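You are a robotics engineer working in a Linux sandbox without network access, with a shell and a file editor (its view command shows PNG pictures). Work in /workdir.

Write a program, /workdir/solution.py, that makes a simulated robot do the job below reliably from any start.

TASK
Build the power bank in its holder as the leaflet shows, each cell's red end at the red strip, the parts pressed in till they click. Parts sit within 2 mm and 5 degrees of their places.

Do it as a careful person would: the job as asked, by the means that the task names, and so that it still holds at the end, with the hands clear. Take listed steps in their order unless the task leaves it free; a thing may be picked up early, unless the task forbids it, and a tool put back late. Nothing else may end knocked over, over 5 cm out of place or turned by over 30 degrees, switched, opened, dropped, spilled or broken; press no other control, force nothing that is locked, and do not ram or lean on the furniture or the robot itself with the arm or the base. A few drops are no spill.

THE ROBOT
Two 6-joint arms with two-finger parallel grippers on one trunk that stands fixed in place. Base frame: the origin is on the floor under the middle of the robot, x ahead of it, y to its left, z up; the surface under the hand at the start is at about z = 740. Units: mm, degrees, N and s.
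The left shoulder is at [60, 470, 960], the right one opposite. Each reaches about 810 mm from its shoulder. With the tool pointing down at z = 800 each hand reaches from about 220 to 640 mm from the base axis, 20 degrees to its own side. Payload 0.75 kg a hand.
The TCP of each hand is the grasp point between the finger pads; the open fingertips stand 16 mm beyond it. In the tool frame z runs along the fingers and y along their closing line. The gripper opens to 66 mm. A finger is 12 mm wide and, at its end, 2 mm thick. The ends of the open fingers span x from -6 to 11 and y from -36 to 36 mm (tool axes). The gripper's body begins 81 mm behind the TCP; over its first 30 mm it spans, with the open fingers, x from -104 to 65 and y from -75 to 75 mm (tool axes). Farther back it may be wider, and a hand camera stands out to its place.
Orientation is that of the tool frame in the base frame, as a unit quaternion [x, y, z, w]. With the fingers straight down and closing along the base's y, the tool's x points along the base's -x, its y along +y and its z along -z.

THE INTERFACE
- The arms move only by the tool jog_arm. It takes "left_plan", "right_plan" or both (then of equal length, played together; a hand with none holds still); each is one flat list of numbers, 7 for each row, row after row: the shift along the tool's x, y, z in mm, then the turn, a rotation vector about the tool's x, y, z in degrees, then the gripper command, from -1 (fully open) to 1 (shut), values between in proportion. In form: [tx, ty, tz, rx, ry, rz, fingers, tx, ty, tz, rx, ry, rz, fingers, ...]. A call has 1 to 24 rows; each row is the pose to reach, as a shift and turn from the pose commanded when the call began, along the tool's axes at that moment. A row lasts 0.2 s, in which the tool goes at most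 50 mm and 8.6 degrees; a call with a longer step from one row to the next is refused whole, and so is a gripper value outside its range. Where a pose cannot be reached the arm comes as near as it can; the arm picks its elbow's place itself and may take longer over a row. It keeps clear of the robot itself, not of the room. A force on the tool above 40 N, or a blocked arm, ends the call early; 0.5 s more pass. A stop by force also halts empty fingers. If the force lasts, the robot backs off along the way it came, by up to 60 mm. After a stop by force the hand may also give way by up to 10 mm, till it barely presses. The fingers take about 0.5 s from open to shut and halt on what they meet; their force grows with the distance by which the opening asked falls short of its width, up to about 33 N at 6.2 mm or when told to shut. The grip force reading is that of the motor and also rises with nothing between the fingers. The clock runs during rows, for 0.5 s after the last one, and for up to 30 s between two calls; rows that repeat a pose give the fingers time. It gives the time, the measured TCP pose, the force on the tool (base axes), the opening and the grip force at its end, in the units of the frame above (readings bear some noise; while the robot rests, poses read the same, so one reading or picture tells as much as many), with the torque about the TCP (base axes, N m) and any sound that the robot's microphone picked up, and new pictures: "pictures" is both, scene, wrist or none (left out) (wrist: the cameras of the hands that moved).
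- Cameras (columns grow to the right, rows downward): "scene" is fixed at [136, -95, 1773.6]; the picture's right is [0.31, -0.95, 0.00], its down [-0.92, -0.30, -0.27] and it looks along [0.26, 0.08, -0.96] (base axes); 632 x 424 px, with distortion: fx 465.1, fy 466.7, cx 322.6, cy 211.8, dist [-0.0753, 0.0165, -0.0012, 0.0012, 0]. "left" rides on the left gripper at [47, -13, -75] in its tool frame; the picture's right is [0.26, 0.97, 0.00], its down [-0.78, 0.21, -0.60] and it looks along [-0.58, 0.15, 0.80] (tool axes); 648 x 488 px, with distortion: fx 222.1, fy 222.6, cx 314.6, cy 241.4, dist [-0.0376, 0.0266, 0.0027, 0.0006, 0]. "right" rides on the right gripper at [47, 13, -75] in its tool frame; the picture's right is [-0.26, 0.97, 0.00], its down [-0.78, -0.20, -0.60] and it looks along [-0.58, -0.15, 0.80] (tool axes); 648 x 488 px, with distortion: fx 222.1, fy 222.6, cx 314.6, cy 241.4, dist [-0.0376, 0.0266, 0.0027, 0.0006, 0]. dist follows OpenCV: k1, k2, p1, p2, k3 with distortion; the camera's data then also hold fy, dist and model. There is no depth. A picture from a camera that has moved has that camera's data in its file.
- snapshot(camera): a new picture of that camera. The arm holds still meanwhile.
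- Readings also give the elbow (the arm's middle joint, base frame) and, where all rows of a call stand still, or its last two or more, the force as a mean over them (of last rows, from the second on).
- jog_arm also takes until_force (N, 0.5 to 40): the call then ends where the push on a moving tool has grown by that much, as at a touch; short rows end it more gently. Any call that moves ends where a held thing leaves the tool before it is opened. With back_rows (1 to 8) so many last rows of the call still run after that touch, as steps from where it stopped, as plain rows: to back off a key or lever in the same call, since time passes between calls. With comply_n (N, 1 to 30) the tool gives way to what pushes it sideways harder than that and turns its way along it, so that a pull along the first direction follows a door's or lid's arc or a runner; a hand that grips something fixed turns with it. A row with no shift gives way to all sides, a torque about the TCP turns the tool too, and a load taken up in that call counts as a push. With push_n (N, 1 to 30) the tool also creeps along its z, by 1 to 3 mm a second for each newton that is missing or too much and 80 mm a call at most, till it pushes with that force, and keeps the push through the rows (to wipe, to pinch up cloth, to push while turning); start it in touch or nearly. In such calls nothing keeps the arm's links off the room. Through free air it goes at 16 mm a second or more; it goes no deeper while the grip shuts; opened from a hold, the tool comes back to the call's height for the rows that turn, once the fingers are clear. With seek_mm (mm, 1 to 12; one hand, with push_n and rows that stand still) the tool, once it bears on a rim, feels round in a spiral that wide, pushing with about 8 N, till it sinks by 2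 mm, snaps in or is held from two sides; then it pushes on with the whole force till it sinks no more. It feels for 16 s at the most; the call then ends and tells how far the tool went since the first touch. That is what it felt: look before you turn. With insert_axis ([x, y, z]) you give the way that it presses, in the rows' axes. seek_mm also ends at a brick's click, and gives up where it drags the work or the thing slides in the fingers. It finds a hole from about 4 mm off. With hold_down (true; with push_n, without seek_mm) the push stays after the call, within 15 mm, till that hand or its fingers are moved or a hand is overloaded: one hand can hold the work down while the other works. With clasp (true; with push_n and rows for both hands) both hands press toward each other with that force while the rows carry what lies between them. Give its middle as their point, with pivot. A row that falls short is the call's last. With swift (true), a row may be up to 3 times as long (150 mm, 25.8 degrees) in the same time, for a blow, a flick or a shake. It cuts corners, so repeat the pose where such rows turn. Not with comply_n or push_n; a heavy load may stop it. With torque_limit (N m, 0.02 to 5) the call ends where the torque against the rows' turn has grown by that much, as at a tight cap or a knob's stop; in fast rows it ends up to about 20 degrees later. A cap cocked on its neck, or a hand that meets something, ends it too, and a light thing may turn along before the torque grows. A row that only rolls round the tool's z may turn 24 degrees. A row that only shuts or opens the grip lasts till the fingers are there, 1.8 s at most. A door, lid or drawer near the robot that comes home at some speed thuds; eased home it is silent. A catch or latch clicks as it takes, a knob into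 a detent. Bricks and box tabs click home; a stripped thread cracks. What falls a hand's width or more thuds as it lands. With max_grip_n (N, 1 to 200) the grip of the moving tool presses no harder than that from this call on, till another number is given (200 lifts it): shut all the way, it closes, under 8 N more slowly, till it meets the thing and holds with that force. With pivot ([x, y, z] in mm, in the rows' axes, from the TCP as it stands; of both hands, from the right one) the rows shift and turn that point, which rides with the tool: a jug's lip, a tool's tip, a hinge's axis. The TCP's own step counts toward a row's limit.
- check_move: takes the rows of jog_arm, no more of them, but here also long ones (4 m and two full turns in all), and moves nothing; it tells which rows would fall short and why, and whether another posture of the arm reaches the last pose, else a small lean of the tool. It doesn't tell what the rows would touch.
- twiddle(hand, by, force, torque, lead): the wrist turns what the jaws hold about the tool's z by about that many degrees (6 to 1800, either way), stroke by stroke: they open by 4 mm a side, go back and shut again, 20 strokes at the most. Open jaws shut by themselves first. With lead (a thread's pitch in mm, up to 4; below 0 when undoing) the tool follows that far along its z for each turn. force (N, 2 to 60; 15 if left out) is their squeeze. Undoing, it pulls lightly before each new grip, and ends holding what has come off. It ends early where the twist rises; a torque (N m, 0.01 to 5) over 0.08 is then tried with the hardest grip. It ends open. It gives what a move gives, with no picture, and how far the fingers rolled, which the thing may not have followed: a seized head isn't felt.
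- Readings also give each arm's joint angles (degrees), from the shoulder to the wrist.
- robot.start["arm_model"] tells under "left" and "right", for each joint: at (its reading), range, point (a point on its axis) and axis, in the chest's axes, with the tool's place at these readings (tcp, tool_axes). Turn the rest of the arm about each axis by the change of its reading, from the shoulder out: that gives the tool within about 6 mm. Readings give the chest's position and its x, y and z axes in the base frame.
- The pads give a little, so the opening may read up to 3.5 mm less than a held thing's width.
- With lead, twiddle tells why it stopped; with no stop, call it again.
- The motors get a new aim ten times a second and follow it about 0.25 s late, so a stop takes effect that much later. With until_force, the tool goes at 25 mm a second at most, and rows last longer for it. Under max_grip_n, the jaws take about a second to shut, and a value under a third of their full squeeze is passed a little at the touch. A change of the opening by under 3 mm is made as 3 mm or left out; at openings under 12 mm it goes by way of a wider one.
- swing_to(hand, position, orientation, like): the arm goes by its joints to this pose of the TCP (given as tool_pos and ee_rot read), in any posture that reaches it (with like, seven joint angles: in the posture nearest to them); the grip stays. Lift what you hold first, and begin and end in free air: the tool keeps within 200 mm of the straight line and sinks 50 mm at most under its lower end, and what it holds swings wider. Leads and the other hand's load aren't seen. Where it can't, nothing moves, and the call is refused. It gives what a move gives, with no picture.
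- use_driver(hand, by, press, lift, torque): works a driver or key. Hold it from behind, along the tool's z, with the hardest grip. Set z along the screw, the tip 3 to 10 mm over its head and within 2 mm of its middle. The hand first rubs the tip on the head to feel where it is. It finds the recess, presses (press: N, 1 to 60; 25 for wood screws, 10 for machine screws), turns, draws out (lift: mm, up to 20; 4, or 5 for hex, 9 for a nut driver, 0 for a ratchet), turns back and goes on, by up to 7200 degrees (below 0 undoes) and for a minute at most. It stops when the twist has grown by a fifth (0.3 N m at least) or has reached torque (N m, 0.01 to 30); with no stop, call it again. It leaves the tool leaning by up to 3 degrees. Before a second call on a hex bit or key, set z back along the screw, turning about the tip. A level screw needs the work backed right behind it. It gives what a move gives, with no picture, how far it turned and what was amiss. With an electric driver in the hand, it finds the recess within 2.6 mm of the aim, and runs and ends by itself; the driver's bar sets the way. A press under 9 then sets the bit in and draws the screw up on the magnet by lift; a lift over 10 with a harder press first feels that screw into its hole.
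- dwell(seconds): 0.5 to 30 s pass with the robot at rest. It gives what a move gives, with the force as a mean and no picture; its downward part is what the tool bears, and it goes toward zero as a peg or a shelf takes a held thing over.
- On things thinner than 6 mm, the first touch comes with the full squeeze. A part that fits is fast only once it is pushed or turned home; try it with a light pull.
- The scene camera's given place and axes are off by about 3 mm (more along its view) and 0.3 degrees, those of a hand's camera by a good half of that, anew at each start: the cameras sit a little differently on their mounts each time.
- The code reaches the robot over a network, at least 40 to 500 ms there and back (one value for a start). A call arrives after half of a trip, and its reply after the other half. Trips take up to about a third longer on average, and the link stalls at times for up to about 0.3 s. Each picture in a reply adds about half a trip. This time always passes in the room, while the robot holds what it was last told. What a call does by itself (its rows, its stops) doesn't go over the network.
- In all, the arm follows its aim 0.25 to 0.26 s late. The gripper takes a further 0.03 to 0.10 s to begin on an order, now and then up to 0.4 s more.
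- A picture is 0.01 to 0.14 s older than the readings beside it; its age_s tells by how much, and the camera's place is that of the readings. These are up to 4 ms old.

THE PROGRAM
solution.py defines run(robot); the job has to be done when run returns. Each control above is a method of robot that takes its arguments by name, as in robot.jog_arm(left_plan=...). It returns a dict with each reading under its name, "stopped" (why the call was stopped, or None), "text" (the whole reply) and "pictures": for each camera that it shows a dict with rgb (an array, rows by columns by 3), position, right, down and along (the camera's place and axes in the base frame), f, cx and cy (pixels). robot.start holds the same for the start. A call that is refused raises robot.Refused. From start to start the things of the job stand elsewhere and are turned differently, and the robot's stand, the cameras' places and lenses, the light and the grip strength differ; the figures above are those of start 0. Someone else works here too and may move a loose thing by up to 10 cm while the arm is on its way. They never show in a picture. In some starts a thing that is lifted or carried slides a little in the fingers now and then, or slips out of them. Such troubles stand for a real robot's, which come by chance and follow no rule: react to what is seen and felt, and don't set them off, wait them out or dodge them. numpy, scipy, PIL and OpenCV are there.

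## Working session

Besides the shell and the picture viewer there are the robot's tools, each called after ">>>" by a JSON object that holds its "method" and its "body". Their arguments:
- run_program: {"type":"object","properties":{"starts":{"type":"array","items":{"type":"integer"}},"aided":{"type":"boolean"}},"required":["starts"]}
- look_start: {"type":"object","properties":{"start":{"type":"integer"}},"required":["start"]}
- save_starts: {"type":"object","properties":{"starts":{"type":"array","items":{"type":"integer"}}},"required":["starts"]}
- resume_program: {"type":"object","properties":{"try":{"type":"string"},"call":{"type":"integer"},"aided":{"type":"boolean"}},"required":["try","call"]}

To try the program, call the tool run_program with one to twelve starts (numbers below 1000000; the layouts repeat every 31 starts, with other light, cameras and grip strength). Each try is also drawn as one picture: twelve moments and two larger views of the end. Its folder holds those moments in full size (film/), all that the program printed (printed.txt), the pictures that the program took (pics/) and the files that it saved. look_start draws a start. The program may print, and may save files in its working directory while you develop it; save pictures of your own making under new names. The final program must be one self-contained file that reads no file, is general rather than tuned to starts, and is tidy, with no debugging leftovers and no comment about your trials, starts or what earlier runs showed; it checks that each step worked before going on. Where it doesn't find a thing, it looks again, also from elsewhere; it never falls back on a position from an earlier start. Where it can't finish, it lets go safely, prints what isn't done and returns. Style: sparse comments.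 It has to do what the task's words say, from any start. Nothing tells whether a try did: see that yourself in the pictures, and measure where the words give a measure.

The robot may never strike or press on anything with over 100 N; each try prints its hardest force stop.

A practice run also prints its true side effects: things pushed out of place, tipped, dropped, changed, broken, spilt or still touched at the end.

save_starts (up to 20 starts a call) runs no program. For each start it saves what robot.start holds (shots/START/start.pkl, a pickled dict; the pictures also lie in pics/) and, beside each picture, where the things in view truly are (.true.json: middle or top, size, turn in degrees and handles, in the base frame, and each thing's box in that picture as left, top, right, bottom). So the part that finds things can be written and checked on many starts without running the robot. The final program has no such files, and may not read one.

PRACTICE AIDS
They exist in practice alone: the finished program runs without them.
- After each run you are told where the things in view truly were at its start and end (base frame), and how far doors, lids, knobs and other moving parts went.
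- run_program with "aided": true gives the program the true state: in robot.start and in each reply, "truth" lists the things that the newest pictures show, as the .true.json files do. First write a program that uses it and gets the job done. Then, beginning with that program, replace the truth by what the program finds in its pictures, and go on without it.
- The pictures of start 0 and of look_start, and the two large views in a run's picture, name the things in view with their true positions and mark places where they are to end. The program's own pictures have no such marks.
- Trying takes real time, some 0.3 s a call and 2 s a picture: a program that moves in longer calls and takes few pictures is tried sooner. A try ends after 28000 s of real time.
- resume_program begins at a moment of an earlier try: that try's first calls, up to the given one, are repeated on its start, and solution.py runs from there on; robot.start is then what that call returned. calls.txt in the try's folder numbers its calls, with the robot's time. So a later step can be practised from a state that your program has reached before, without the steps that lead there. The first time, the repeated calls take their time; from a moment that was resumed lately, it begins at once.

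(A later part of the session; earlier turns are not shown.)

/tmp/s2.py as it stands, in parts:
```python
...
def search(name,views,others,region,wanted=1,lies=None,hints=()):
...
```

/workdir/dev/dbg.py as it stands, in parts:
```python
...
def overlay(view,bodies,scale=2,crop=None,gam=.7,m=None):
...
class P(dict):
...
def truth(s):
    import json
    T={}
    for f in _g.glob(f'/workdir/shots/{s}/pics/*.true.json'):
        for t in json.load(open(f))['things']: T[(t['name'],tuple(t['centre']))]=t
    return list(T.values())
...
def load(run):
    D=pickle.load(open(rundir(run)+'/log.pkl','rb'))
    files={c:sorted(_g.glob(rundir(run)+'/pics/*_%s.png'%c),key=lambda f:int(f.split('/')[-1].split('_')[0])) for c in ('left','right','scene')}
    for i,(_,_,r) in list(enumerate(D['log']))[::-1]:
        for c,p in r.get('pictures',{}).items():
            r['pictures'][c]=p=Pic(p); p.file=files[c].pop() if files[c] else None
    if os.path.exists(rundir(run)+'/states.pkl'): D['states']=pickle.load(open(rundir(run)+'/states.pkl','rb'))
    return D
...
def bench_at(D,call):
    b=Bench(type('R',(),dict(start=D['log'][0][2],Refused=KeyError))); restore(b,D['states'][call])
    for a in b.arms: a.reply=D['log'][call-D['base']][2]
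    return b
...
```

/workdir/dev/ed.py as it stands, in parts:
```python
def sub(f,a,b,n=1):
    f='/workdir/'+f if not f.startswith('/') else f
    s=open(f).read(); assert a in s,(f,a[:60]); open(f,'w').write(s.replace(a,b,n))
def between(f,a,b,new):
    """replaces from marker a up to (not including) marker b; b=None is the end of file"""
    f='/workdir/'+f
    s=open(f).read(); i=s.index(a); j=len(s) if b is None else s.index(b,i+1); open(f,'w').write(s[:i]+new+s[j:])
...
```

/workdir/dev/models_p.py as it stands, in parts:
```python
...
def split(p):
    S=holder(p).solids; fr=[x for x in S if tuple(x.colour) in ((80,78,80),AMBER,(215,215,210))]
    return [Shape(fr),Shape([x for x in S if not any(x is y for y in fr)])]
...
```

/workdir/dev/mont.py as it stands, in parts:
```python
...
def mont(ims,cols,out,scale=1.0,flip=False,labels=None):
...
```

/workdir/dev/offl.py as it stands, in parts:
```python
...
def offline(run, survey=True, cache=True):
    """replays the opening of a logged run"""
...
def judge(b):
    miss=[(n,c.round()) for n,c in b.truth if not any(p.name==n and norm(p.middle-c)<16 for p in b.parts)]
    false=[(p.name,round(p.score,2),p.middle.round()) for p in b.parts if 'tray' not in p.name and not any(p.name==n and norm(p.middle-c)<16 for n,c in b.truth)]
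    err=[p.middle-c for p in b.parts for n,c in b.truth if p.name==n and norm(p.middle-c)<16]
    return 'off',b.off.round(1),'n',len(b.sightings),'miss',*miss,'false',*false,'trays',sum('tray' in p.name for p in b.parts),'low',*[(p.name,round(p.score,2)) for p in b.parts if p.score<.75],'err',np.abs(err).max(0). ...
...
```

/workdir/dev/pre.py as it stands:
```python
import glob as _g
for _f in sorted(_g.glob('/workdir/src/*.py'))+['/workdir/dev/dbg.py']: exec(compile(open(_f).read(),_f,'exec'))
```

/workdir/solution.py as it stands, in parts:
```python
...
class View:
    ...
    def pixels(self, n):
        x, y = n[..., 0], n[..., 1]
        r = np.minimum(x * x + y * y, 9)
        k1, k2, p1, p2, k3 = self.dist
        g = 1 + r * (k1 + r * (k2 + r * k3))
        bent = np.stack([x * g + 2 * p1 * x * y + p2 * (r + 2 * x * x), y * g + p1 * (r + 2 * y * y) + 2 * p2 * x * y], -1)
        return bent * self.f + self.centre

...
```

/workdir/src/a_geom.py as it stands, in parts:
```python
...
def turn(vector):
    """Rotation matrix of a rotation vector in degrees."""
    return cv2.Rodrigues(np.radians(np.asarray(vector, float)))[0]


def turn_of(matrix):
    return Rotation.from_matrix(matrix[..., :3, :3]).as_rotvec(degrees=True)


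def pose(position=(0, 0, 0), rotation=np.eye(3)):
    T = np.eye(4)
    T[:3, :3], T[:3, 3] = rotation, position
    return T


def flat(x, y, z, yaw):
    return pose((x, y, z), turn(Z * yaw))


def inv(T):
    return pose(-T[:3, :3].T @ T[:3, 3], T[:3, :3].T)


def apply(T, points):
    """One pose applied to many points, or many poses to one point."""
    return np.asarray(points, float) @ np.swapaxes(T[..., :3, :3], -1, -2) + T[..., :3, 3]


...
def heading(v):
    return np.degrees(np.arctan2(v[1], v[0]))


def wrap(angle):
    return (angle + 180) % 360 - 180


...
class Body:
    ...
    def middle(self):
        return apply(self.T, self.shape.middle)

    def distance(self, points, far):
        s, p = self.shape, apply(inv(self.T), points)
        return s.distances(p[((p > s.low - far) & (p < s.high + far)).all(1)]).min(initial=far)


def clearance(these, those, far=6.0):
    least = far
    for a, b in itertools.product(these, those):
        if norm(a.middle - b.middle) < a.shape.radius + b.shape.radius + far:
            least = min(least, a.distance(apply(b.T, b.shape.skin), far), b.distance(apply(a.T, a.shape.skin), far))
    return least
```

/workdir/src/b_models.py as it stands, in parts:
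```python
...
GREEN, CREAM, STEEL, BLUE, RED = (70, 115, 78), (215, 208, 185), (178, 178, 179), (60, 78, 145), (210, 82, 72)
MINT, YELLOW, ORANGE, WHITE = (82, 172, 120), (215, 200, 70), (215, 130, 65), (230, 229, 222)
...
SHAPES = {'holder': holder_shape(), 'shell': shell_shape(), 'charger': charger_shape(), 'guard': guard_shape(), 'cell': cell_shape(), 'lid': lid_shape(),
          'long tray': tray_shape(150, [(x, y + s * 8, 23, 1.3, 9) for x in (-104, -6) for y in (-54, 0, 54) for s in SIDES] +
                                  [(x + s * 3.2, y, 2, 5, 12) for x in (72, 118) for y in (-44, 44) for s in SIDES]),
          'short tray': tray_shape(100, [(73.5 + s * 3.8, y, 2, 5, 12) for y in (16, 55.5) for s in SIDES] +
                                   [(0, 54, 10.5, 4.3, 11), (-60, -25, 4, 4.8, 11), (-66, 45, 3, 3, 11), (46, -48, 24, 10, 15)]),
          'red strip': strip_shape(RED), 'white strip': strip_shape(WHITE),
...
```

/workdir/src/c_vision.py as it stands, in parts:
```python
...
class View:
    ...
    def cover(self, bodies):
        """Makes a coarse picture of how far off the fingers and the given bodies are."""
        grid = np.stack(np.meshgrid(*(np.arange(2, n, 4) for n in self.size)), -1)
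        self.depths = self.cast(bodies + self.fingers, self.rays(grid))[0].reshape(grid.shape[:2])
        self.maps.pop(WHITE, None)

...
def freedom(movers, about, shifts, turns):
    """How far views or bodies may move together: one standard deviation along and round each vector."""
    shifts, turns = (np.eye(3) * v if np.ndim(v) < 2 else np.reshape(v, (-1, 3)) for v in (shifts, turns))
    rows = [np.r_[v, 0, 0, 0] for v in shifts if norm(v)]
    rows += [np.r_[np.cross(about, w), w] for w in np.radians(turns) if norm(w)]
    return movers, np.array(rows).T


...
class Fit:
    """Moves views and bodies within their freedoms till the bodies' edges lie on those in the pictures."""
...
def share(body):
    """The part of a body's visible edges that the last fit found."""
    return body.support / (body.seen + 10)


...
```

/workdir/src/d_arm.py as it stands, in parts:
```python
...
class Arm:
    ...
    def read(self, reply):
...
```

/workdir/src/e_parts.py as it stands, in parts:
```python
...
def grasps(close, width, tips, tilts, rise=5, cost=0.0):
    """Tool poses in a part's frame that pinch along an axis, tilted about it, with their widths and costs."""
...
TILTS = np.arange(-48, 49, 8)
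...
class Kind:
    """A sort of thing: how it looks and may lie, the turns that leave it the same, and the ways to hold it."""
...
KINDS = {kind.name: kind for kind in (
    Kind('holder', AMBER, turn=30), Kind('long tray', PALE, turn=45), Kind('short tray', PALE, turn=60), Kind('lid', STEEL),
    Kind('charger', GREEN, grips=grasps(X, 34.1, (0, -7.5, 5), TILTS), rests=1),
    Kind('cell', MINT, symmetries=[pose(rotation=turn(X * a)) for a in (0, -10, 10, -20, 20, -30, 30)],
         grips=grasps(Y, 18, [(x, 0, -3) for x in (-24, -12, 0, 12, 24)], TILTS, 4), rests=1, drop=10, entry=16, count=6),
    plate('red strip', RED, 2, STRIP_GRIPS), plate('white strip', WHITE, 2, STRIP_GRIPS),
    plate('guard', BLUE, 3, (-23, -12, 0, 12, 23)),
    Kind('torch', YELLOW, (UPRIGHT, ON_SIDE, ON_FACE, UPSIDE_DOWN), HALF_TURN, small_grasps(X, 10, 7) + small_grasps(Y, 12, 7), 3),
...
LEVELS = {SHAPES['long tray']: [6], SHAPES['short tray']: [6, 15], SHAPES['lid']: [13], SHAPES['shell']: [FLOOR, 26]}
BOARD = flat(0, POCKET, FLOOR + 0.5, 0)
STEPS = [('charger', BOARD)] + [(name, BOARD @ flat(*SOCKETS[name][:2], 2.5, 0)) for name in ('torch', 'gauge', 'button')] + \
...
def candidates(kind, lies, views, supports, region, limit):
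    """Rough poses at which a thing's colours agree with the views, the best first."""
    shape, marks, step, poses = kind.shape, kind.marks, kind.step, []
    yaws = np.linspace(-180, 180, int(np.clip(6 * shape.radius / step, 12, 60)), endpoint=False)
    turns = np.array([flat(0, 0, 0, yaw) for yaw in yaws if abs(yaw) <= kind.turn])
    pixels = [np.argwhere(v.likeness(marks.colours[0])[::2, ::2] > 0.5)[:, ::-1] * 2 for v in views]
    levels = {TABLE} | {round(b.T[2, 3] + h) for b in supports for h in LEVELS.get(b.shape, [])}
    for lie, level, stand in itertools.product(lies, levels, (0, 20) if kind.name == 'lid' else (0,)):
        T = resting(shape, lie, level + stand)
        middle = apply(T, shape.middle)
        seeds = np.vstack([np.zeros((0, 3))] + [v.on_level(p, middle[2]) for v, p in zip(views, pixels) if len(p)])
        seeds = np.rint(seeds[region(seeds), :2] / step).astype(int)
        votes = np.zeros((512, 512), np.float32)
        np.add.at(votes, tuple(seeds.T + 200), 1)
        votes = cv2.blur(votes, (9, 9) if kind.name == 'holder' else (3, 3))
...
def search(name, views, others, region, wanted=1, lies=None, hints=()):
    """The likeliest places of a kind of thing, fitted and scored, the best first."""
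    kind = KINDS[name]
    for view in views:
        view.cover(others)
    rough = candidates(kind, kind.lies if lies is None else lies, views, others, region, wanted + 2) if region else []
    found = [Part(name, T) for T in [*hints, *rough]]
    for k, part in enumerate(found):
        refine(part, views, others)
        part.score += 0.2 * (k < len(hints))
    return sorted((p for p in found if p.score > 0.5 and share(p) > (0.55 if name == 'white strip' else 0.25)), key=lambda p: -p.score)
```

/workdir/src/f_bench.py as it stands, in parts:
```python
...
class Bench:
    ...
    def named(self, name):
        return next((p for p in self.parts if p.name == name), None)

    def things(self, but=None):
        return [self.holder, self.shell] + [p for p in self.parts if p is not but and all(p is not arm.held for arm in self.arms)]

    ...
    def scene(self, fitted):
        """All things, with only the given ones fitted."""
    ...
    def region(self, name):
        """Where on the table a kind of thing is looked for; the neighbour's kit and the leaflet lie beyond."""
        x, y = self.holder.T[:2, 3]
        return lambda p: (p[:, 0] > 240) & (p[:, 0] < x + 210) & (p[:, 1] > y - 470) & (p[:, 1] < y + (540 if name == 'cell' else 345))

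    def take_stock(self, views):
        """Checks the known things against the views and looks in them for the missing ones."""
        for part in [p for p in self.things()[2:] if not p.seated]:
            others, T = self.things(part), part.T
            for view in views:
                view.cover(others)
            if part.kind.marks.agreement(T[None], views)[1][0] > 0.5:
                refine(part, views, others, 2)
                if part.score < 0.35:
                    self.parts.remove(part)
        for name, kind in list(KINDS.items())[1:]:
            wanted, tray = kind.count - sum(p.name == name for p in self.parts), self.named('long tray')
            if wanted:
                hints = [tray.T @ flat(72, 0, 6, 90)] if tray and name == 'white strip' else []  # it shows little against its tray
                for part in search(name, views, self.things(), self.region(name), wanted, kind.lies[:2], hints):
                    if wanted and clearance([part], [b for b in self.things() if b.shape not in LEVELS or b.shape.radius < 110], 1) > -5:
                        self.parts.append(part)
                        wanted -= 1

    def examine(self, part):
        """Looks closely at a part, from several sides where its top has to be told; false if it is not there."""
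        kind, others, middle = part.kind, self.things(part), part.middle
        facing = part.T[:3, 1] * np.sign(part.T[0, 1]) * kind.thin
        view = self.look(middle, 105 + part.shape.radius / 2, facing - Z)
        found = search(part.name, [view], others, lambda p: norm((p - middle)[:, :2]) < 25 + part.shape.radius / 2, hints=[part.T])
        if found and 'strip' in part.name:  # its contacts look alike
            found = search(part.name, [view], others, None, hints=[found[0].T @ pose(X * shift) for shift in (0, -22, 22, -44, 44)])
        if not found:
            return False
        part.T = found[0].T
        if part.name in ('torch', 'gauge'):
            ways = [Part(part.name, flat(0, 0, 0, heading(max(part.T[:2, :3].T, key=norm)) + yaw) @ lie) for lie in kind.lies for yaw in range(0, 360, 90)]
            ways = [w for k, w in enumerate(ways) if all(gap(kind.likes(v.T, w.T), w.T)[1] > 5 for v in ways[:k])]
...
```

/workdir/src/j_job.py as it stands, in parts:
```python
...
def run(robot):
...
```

```bash
cd /workdir && cat > /tmp/s3.py <<'EOF'
exec(open('/workdir/dev/pre.py').read())
for s in range(31):
    T={t['name']:t for t in truth(s)}
    g,c,r,w=(T.get(n) for n in ('protection board','charger board','red contact strip','white contact strip'))
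    o=[s]
    if g and c:
        G=flat(*g['centre'],g['yaw']); o+=[apply(inv(G),c['centre']).round(0),round(wrap(c['yaw']-g['yaw'])),round(g['yaw'])]
    if r and w:
        G=flat(*r['centre'],r['yaw']); o+=[apply(inv(G),w['centre']).round(0),round(wrap(w['yaw']-r['yaw'])),round(r['yaw'])]
    print(*o)
print(list(T))
EOF
python /tmp/s3.py; python - <<'EOF'
exec(open('/workdir/dev/pre.py').read())
D=load('051_start0'); b=bench_at(D,max(D['states']))
D=load('051_start6'); 
for r in ('051_start0','051_start6','051_start5'):
    D=load(r); ks=sorted(D['states'])
    for k in ks:
        st=D['states'][k]; P={n:T for n,T,_ in st['parts']}
        if 'charger' in P and 'short tray' in P:
            for n,t in (('charger','short tray'),('guard','short tray'),('red strip','long tray'),('white strip','long tray')):
                if n in P: E=inv(P[t])@P[n]; print(r,n,E[:3,3].round(1),round(heading(E[:3,0])))
            break
EOF
```

```text
0 [ 83. -27.   5.] -4 -80 [  0. -46.   0.] 0 -90
1 [ 83. -27.   5.] -4 -93 [  0. -45.   0.] -1 -88
2 [ 84. -27.   5.] -3 -93 [  0. -46.   0.] 0 -90
3 [ 83. -26.   5.] -4 -85 [  0. -46.   0.] 0 -90
4 [ 84. -26.   5.] -3 -88 [  0. -46.   0.] 0 -90
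5 [ 83. -27.   5.] -3 -86 [  0. -46.   0.] 0 -89
6 [ 83. -28.   5.] -4 -84 [ -0. -46.   0.] 0 -86
7 [ 83. -27.   5.] -3 -108 [ -0. -46.   0.] 0 -91
8 [ 84. -27.   5.] -4 -95 [  0. -46.   0.] 0 -90
9 [ 82. -28.   5.] -4 -91 [  0. -45.   0.] 0 -88
10 [ 82. -27.   5.] -4 -91 [  0. -46.   0.] 0 -90
11 [ 83. -26.   5.] -3 -85 [ -0. -46.   0.] 0 -92
12 [ 83. -27.   5.] -4 -85 [ -1. -45.   0.] 0 -94
13 [ 83. -26.   5.] -3 -83 [  0. -46.   0.] 0 -90
14 [ 82. -28.   5.] -4 -86 [  0. -45.   0.] 0 -94
15 [ 83. -28.   5.] -4 -83 [  0. -46.   0.] 0 -90
16 [ 83. -27.   5.] -4 -91 [  0. -46.   0.] 0 -90
17 [ 83. -27.   5.] -4 -92 [ -0. -46.   0.] 0 -87
18 [ 83. -27.   5.] -4 -81 [ -1. -46.   0.] 0 -90
19 [ 83. -28.   5.] -4 -101 [  0. -46.   0.] 0 -90
20 [ 83. -27.   5.] -4 -90 [  0. -46.   0.] 0 -90
21 [ 83. -26.   5.] -4 -81 [ -0. -46.   0.] 0 -91
22 [ 83. -27.   5.] -4 -93 [  0. -46.   0.] 0 -90
23 [ 83. -26.   5.] -4 -73 [  1. -46.   0.] 0 -92
24 [ 83. -27.   5.] -4 -105 [  0. -46.   0.] 0 -90
25 [ 83. -27.   5.] -4 -92 [  0. -46.   0.] 0 -90
26 [ 83. -28.   5.] -4 -86 [  0. -46.   0.] 0 -90
27 [ 83. -27.   5.] -4 -103 [ -0. -46.   0.] 0 -91
28 [ 83. -27.   5.] -4 -90 [ -0. -46.   0.] 0 -86
29 [ 83. -27.   5.] -4 -95 [ -0. -45.   0.] 0 -92
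30 [ 83. -28.   5.] -4 -91 [  0. -46.   0.] 0 -90
['red contact strip', 'white contact strip', 'protection board', 'round cell', 'charger board', 'charge gauge', 'torch module', 'upper shell', 'thumb nut', 'rubber cushion']
051_start0 charger [ 44.8 -47.4  16.1] -4
051_start0 guard [72.1 35.1  7.5] -90
051_start0 red strip [118.1  -1.4   7. ] -90
051_start0 white strip [71.9 -0.2  7.5] 90
051_start6 charger [ 44.2 -49.7  17.8] -4
051_start6 red strip [118.9  -0.3   5. ] -90
051_start6 white strip [72.3  0.3  5.5] 90
051_start5 charger [ 44.4 -47.3  16.7] -4
051_start5 red strip [118.3  -1.5   6.3] 90
051_start5 white strip [72.5 -0.2  6. ] 90
```

```bash
cd /workdir && cat dev/ed.py && ./e <<'EOF'
sub(E,"""    Kind('charger', GREEN, grips=grasps(X, 34.1, (0, -7.5, 5), TILTS), rests=1),
    Kind('cell', MINT, symmetries=[pose(rotation=turn(X * a)) for a in (0, -10, 10, -20, 20, -30, 30)],
         grips=grasps(Y, 18, [(x, 0, -3) for x in (-24, -12, 0, 12, 24)], TILTS, 4), rests=1, drop=10, entry=16, count=6),
""","""    Kind('cell', MINT, symmetries=[pose(rotation=turn(X * a)) for a in (0, -10, 10, -20, 20, -30, 30)],
         grips=grasps(Y, 18, [(x, 0, -3) for x in (-24, -12, 0, 12, 24)], TILTS, 4), rests=1, drop=10, entry=16, count=6),
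    Kind('charger', GREEN, grips=grasps(X, 34.1, (0, -7.5, 5), TILTS), rests=1),
""")
sub(E,"BOARD = flat(","""RACKS = {'charger': ('short tray', flat(45, -47.5, 15, -4)), 'guard': ('short tray', flat(73.5, 35.7, 6, 90)),
         'red strip': ('long tray', flat(118, 0, 6, 90)), 'white strip': ('long tray', flat(72, 0, 6, 90))}
BOARD = flat(""")
sub(F,"""        for name, kind in list(KINDS.items())[1:]:
            wanted, tray = kind.count - sum(p.name == name for p in self.parts), self.named('long tray')
            if wanted:
                hints = [tray.T @ flat(72, 0, 6, 90)] if tray and name == 'white strip' else []  # it shows little against its tray
                for part in search(name, views, self.things(), self.region(name), wanted, kind.lies[:2], hints):
                    if wanted and clearance([part], [b for b in self.things() if b.shape not in LEVELS or b.shape.radius < 110], 1) > -5:
                        self.parts.append(part)
                        wanted -= 1
""","""        for name, kind in list(KINDS.items())[1:]:
            wanted = kind.count - sum(p.name == name for p in self.parts)
            if name == 'cell':
                self.align(views)
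            if wanted:
                tray, rack = RACKS.get(name, (None, None))
                found = search(name, views, self.things(), None, hints=[p.T @ rack for p in self.parts if p.name == tray])
                for part in found or search(name, views, self.things(), self.region(name), wanted, kind.lies[:2]):
                    if wanted and clearance([part], [b for b in self.things() if b.shape not in LEVELS or b.shape.radius < 110], 1) > -5:
                        self.parts.append(part)
                        wanted -= 1

    def align(self, views):
        \"\"\"Makes views agree with one another on the large things.\"\"\"
        large = [p for p in self.things()[2:] if p.shape in LEVELS]
        bodies = self.scene([self.holder, self.shell] + large)
        freedoms = [freedom([view] + view.fingers, view.T[:3, 3], 4, 1) for view in views]
        for view, free in zip(views, freedoms):
            Fit([(view, bodies)], [free], (14, 6))
        freedoms += [freedom([p], p.middle, (5, 5, 3), (0, 0, 2)) for p in large]
        return Fit([(view, bodies) for view in views], freedoms, (7, 5, 3), 400)
""")
sub(E,"""    kind = KINDS[name]
    for view in views:
        view.cover(others)
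""","""    kind = KINDS[name]
    for view in views if region or hints else ():
        view.cover(others)
""")
EOF
export OMP_NUM_THREADS=1; python dev/offl.py 051_start0 051_start1 051_start3 > /tmp/o1.txt & python dev/offl.py 051_start5 051_start6 051_start8 > /tmp/o2.txt; wait; cat /tmp/o1.txt /tmp/o2.txt
```

```text
def sub(f,a,b,n=1):
    f='/workdir/'+f if not f.startswith('/') else f
    s=open(f).read(); assert a in s,(f,a[:60]); open(f,'w').write(s.replace(a,b,n))
def between(f,a,b,new):
    """replaces from marker a up to (not including) marker b; b=None is the end of file"""
    f='/workdir/'+f
    s=open(f).read(); i=s.index(a); j=len(s) if b is None else s.index(b,i+1); open(f,'w').write(s[:i]+new+s[j:])
A,B,C,D,E,F,G,H,I,J=['src/'+n+'.py' for n in 'a_geom b_models c_vision d_arm e_parts f_bench g_plan h_hands i_lid j_job'.split()]
/051_start0 off [-2.3  7.2  0. ] n 13 miss false trays 2 low err [5. 3. 5.] t 0 37
/051_start1 off [4.4 6.1 0. ] n 13 miss ('cell', array([326., 294., 749.])) ('cell', array([574., 254., 755.])) false trays 2 low err [9. 4. 3.] t 0 38
/051_start3 off [ 2.1 -9.   0. ] n 13 miss ('charger', array([ 611., -324.,  759.])) ('gauge', array([646., -83., 745.])) false ('gauge', np.float64(0.6), array([ 651., -352.,  738.])) trays 2 low ('guard', np.float64(0.54)) ('gauge', np.float64(0.6)) err [7. 6. 4.] t 0 37
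/051_start5 off [-4.1 -3.6  0. ] n 13 miss false trays 2 low ('white strip', np.float64(0.75)) err [2. 2. 3.] t 0 36
/051_start6 off [ 2.8 -5.7  0. ] n 13 miss ('cell', array([416., 299., 749.])) false trays 2 low ('guard', np.float64(0.67)) err [4. 7. 9.] t 0 37
/051_start8 off [ 2.9 -7.3  0. ] n 13 miss ('cell', array([337., 244., 752.])) false trays 2 low ('charger', np.float64(0.65)) ('guard', np.float64(0.7)) err [5. 3. 2.] t 0 40
```

```bash
cd /workdir && cat > /tmp/s1.py <<'EOF'
import sys
exec(open('/workdir/dev/offl.py').read().split("if __name__")[0])
b=offline(sys.argv[1]); old=[v.T for v in b.views]
b.take_stock(b.views); print(*judge(b))
for v,T in zip(b.views,old): E=v.T@inv(T); print((v.T[:3,3]-T[:3,3]).round(1),turn_of(E).round(1))
for p in b.parts: print(p.name,p.middle.round(),p.T[:3,2].round(2),round(p.score,2),round(share(p),2))
ims=[cv2.resize(overlay(v,b.scene(b.things()),1),None,fx=1,fy=1) for v in b.views]
mont([ims[int(k)] for k in sys.argv[2].split(',')],3,'/tmp/v.png')
EOF
OMP_NUM_THREADS=1 python /tmp/s1.py 051_start3 0,1,4,5,6,7
```

```text
off [ 2.1 -9.   0. ] n 13 miss ('charger', array([ 611., -324.,  759.])) ('gauge', array([646., -83., 745.])) false ('gauge', np.float64(0.6), array([ 651., -352.,  738.])) trays 2 low ('guard', np.float64(0.54)) ('gauge', np.float64(0.6)) err [7. 6. 4.]
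[ 0.2 -1.1  0.1] [ 0.   0.  -0.3]
[ 0.4 -1.7  2.1] [ 0.1 -0.2  0. ]
[-0.3 -0.2  2.8] [ 0.1 -0.8  0. ]
[0.2 0.3 1.5] [ 0.1 -0.3 -0.2]
[-1.3 -0.5  0.4] [ 0.1 -0.2 -0.1]
[-0.   0.4  1.2] [-0.  -0.2  0.1]
[0.9 0.9 1.6] [ 0.2 -0.3  0. ]
[-0.5 -0.3  2. ] [ 0.4 -0.3  0.1]
long tray [516. 191. 745.] [ 0. -0.  1.] 1.04 0.0
short tray [467. 192. 747.] [ 0. -0.  1.] 1.03 0.0
lid [377. -84. 766.] [0.   0.01 1.  ] 1.16 0.0
cell [511. 246. 755.] [ 0.01 -0.    1.  ] 1.19 0.0
cell [416. 273. 754.] [-0.01  0.    1.  ] 1.12 0.0
cell [450. 178. 755.] [-0.02 -0.01  1.  ] 1.11 0.0
cell [507.  81. 749.] [-0.01 -0.01  1.  ] 1.09 0.0
cell [330. 244. 749.] [-0.03  0.    1.  ] 1.03 0.0
cell [325. 132. 748.] [0.   0.02 1.  ] 1.01 0.0
red strip [634. 188. 753.] [0.   0.02 1.  ] 1.06 0.0
white strip [588. 188. 752.] [-0.   -0.01  1.  ] 0.93 0.0
guard [ 627. -245.  750.] [-0.    0.02  1.  ] 0.54 0.0
torch [ 420. -229.  744.] [-0.61 -0.8   0.03] 1.18 0.0
button [ 645. -181.  745.] [0.99 0.15 0.08] 1.28 0.0
gauge [ 651. -352.  738.] [ 0.17 -0.98  0.14] 0.6 0.3
```

View /tmp/v.png

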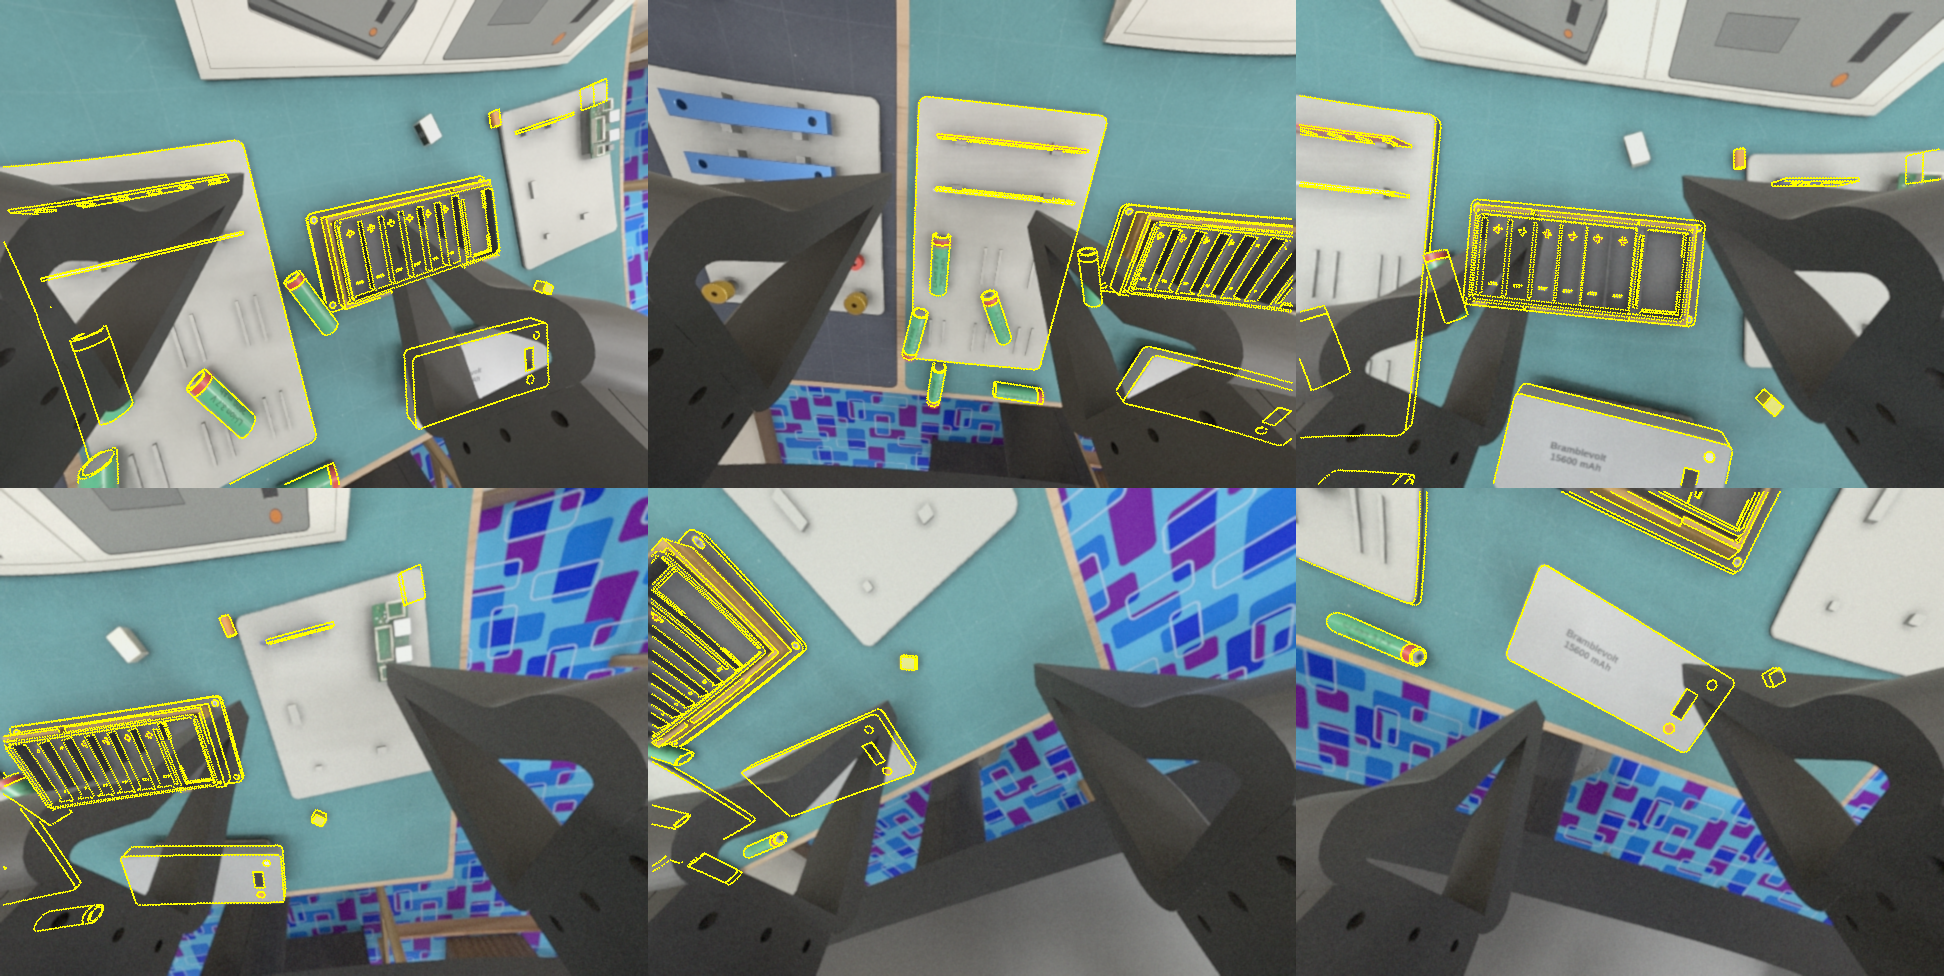

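```bash
cd /workdir && ./e <<'EOF'
between(F,"        for name, kind in list(KINDS.items())[1:]:","    def examine(","""        for name in list(KINDS)[1:]:
            self.seek(name, views)

    def seek(self, name, views):
        kind, (tray, rack) = KINDS[name], RACKS.get(name, (None, None))
        while wanted := kind.count - sum(p.name == name for p in self.parts):
            found = search(name, views, self.things(), None, hints=[p.T @ rack for p in self.parts if p.name == tray])
            count = len(self.parts)
            for part in found or search(name, views, self.things(), self.region(name), wanted, kind.lies[:2]):
                if len(self.parts) < count + wanted and clearance([part], [b for b in self.things() if b.shape not in TRAYS], 1) > -5:
                    self.parts.append(part)
            if len(self.parts) == count:
                return

""")
sub(E,"BOARD = flat(","TRAYS = SHAPES['long tray'], SHAPES['short tray']\nBOARD = flat(")
sub(E,"for h in LEVELS.get(b.shape, [])}","for h in LEVELS.get(b.shape, []) if shape not in TRAYS}")
EOF
export OMP_NUM_THREADS=1; python dev/offl.py 051_start0 051_start1 051_start3 > /tmp/o1.txt & python dev/offl.py 051_start5 051_start6 051_start8 > /tmp/o2.txt; wait; cat /tmp/o1.txt /tmp/o2.txt
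```

```text
/051_start0 off [-2.3  7.2  0. ] n 13 miss false trays 2 low err [4. 3. 4.] t 0 36
/051_start1 off [4.4 6.1 0. ] n 13 miss ('cell', array([326., 294., 749.])) ('cell', array([574., 254., 755.])) false trays 2 low err [10.  4.  4.] t 0 40
/051_start3 off [ 2.1 -9.   0. ] n 13 miss false trays 2 low err [6. 5. 4.] t 0 36
/051_start5 off [-4.1 -3.6  0. ] n 13 miss false trays 2 low err [3. 2. 5.] t 0 35
/051_start6 off [ 2.8 -5.7  0. ] n 13 miss false trays 2 low ('guard', np.float64(0.68)) err [1. 5. 4.] t 0 34
/051_start8 off [ 2.9 -7.3  0. ] n 13 miss ('cell', array([337., 244., 752.])) false trays 2 low ('charger', np.float64(0.65)) ('guard', np.float64(0.7)) err [5. 3. 3.] t 0 38
```

```bash
cd /workdir && cat > /tmp/s1.py <<'EOF'
import sys
exec(open('/workdir/dev/offl.py').read().split("if __name__")[0])
b=offline(sys.argv[1])
for n in ('long tray','short tray','lid','cell'): t=time.time(); b.seek(n,b.views); print(n,round(time.time()-t))
print([c.round() for n,c in b.truth if n=='cell'])
for p in b.parts: print(p.name,p.middle.round(),p.T[:3,2].round(2),round(p.score,2),round(share(p),2))
ims=[overlay(v,b.scene(b.things()[2:]),1) for v in b.views]
mont([ims[int(k)] for k in sys.argv[2].split(',')],2,sys.argv[3])
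EOF
export OMP_NUM_THREADS=1; python /tmp/s1.py 051_start1 1,2 /tmp/v1.png & python /tmp/s1.py 051_start8 1,2 /tmp/v2.png >/tmp/o2.txt; wait; cat /tmp/o2.txt; python -c "
import cv2,numpy as np
cv2.imwrite('/tmp/v.png',np.vstack([cv2.imread('/tmp/v%d.png'%k) for k in (1,2)]))"
```

```text
long tray 2
short tray 2
lid 10
cell 5
[array([326., 294., 749.]), array([410., 192., 755.]), array([330., 121., 749.]), array([574., 254., 755.]), array([508., 195., 755.]), array([534., 138., 757.])]
long tray [514. 195. 744.] [-0. -0.  1.] 1.06 0.0
short tray [ 481. -277.  744.] [0.   0.01 1.  ] 1.04 0.0
lid [420. -73. 763.] [0. 0. 1.] 1.15 0.0
cell [409. 191. 752.] [-0.01  0.    1.  ] 1.17 0.8
cell [507. 195. 752.] [ 0. -0.  1.] 1.11 0.75
cell [534. 137. 754.] [ 0.06 -0.02  1.  ] 1.02 0.7
cell [329. 119. 746.] [0.   0.01 1.  ] 0.96 0.59
cell [499. 195. 752.] [-0.01 -0.    1.  ] 0.9 0.55
cell [540. 134. 753.] [ 0.09 -0.03  1.  ] 0.89 0.64
long tray 2
short tray 2
lid 9
cell 5
[array([337., 244., 752.]), array([408., 193., 755.]), array([337., 150., 749.]), array([506., 247., 755.]), array([506., 193., 755.]), array([518., 105., 755.])]
long tray [516. 193. 744.] [-0.   -0.02  1.  ] 0.93 0.0
short tray [ 519. -290.  742.] [0. 0. 1.] 1.15 0.0
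lid [350. -22. 764.] [ 0. -0.  1.] 1.11 0.0
cell [411. 195. 753.] [-0.01 -0.    1.  ] 1.25 0.83
cell [509. 195. 752.] [ 0.01 -0.    1.  ] 1.19 0.85
cell [519. 106. 752.] [-0.02 -0.19  0.98] 1.11 0.64
cell [509. 248. 753.] [-0.02  0.    1.  ] 1.05 0.77
cell [338. 152. 746.] [-0.   -0.01  1.  ] 0.97 0.64
cell [501. 194. 752.] [ 0. -0.  1.] 0.92 0.64
```

View /tmp/v.png

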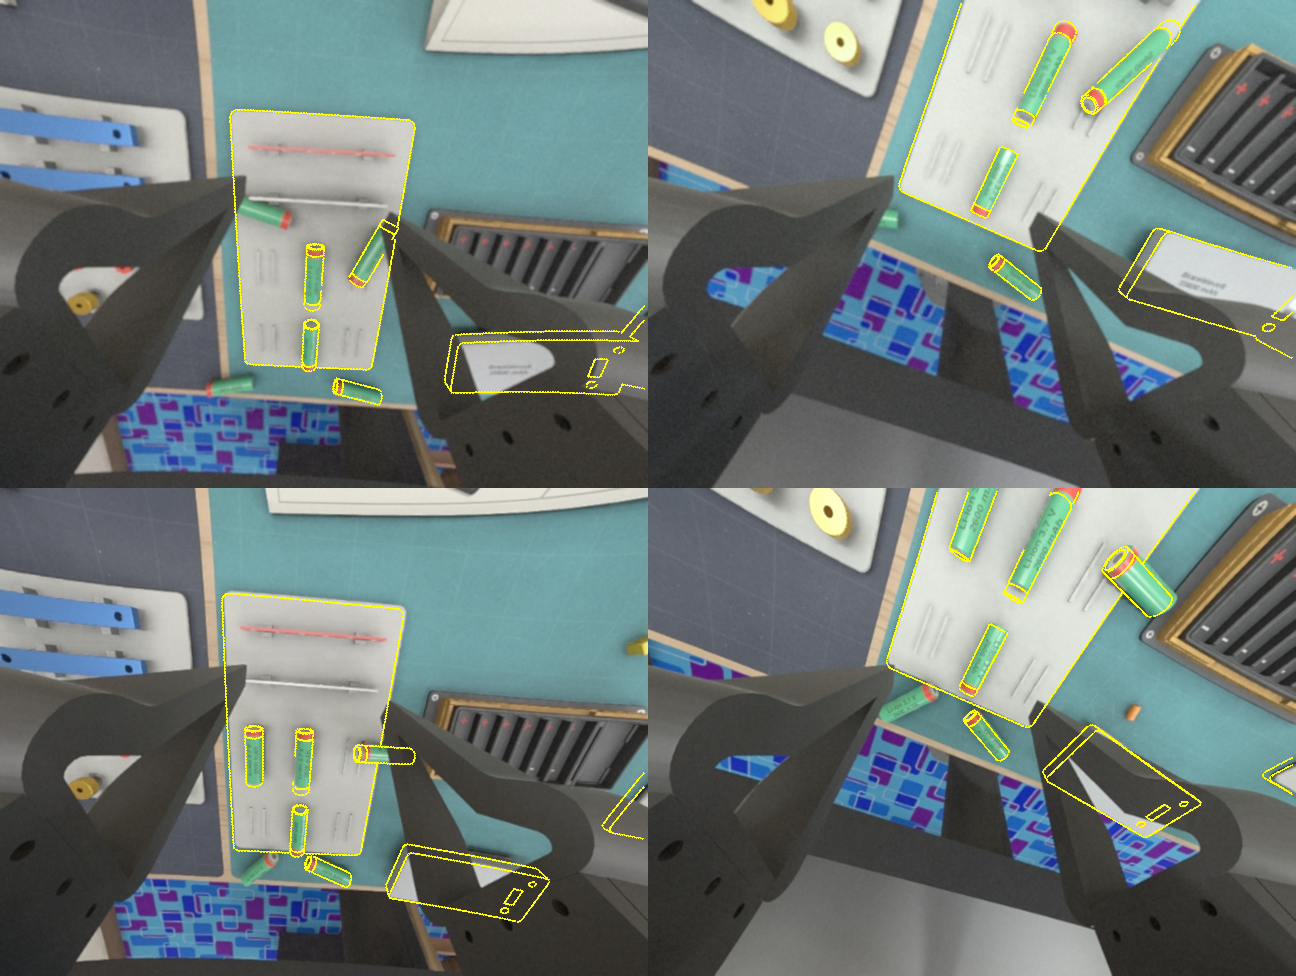

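```bash
cd /workdir && ./e <<'EOF'
sub(F,"""                if len(self.parts) < count + wanted and clearance([part], [b for b in self.things() if b.shape not in TRAYS], 1) > -5:
""","""                others = [b for b in self.things() if b.shape not in TRAYS]
                if len(self.parts) < count + wanted and min(clearance([part], others, 1) + 5, *(b.distance(part.middle[None], 1) for b in others)) > 0:
""")
EOF
export OMP_NUM_THREADS=1; python dev/offl.py 051_start0 051_start1 051_start3 > /tmp/o1.txt & python dev/offl.py 051_start5 051_start6 051_start8 > /tmp/o2.txt; wait; cat /tmp/o1.txt /tmp/o2.txt; cat > /tmp/s4.py <<'EOF'
import sys,cProfile,pstats
exec(open('/workdir/dev/offl.py').read().split("if __name__")[0])
b=offline('051_start3')
cProfile.run('b.take_stock(b.views)','/tmp/prof'); pstats.Stats('/tmp/prof').sort_stats('cumtime').print_stats(18)
EOF
python /tmp/s4.py | tail -24 | cut -c1-150
```

```text
/051_start0 off [-2.3  7.2  0. ] n 13 miss false trays 2 low err [4. 3. 4.] t 0 39
/051_start1 off [4.4 6.1 0. ] n 13 miss false trays 2 low err [3. 9. 4.] t 0 40
/051_start3 off [ 2.1 -9.   0. ] n 13 miss false trays 2 low err [6. 5. 4.] t 0 34
/051_start5 off [-4.1 -3.6  0. ] n 13 miss false trays 2 low err [3. 2. 5.] t 0 37
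/051_start6 off [ 2.8 -5.7  0. ] n 13 miss false trays 2 low ('guard', np.float64(0.68)) err [1. 5. 4.] t 0 35
/051_start8 off [ 2.9 -7.3  0. ] n 13 miss false trays 2 low ('charger', np.float64(0.65)) ('guard', np.float64(0.7)) err [5. 9. 4.] t 0 36
   Ordered by: cumulative time
   List reduced from 243 to 18 due to restriction <18>

   ncalls  tottime  percall  cumtime  percall filename:lineno(function)
        1    0.000    0.000   34.573   34.573 {built-in method builtins.exec}
        1    0.000    0.000   34.573   34.573 <string>:1(<module>)
        1    0.000    0.000   34.573   34.573 /workdir/src/f_bench.py:230(take_stock)
       11    0.000    0.000   34.573    3.143 /workdir/src/f_bench.py:243(seek)
       18    0.001    0.000   34.565    1.920 /workdir/src/e_parts.py:180(search)
        7    0.560    0.080   31.230    4.461 /workdir/src/e_parts.py:103(candidates)
      312   11.128    0.036   23.979    0.077 /workdir/src/c_vision.py:297(agreement)
    67952    5.581    0.000    5.581    0.000 {method 'reduce' of 'numpy.ufunc' objects}
     3696    5.023    0.001    5.281    0.001 /workdir/src/c_vision.py:69(pixels)
     3054    1.274    0.000    4.894    0.002 /workdir/src/c_vision.py:81(inside)
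    10324    0.010    0.000    4.467    0.000 {method 'all' of 'numpy.ndarray' objects}
     1851    1.472    0.001    3.630    0.002 /workdir/src/a_geom.py:157(distances)
       63    0.001    0.000    1.969    0.031 /workdir/src/e_parts.py:95(borne)
      126    0.005    0.000    1.968    0.016 /workdir/src/e_parts.py:97(distances)
      413    0.885    0.002    1.951    0.005 /workdir/src/c_vision.py:89(cast)
       30    0.003    0.000    1.834    0.061 /workdir/src/e_parts.py:154(refine)
    13447    1.778    0.000    1.778    0.000 {method 'reduceat' of 'numpy.ufunc' objects}
```

```bash
cd /workdir && ./e <<'EOF'
sub(C,"""        k1, k2, p1, p2, k3 = self.dist
        g = 1 + r * (k1 + r * (k2 + r * k3))
        bent = np.stack([x * g + 2 * p1 * x * y + p2 * (r + 2 * x * x), y * g + p1 * (r + 2 * y * y) + 2 * p2 * x * y], -1)
        return bent * self.f + self.centre
""","""        k1, k2, p1, p2, k3, fx, fy, cx, cy = np.r_[self.dist, self.f, self.centre].tolist()
        g = 1 + r * (k1 + r * (k2 + r * k3)) + 2 * p1 * y + 2 * p2 * x
        return np.stack([(x * g + p2 * r) * fx + cx, (y * g + p1 * r) * fy + cy], -1)
""")
sub(C,"""        return ((pixels > margin) & (pixels < self.size - 1 - margin)).all(-1)
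""","""        x, y, (width, height) = pixels[..., 0], pixels[..., 1], self.size.tolist()
        return (x > margin) & (x < width - 1 - margin) & (y > margin) & (y < height - 1 - margin)
""")
sub(C,"""                x, y = np.moveaxis(np.clip(at + 0.5, 0, view.size - 3).astype(int), 2, 0)
""","""                x, y = (np.clip(at[..., k] + 0.5, 0, int(view.size[k]) - 3).astype(int) for k in range(2))
""")
sub(C,"np.array_split(near, len(near) // 3000 + 1)","np.array_split(near, len(near) // 500 + 1)")
EOF
export OMP_NUM_THREADS=1; python dev/offl.py 051_start3; ./mk r1 "loud=0"; head -12 solution.py
```

```text
/051_start3 off [ 2.1 -9.   0. ] n 13 miss false trays 2 low err [6. 5. 4.] t 0 25
"""Builds the power bank in its holder with two soft arms, guided by the hand cameras."""
import contextlib
import functools
import itertools

import cv2
import numpy as np
from scipy.spatial import ConvexHull
from scipy.spatial.transform import Rotation

TABLE = 740.0
X, Y, Z = np.eye(3)
```

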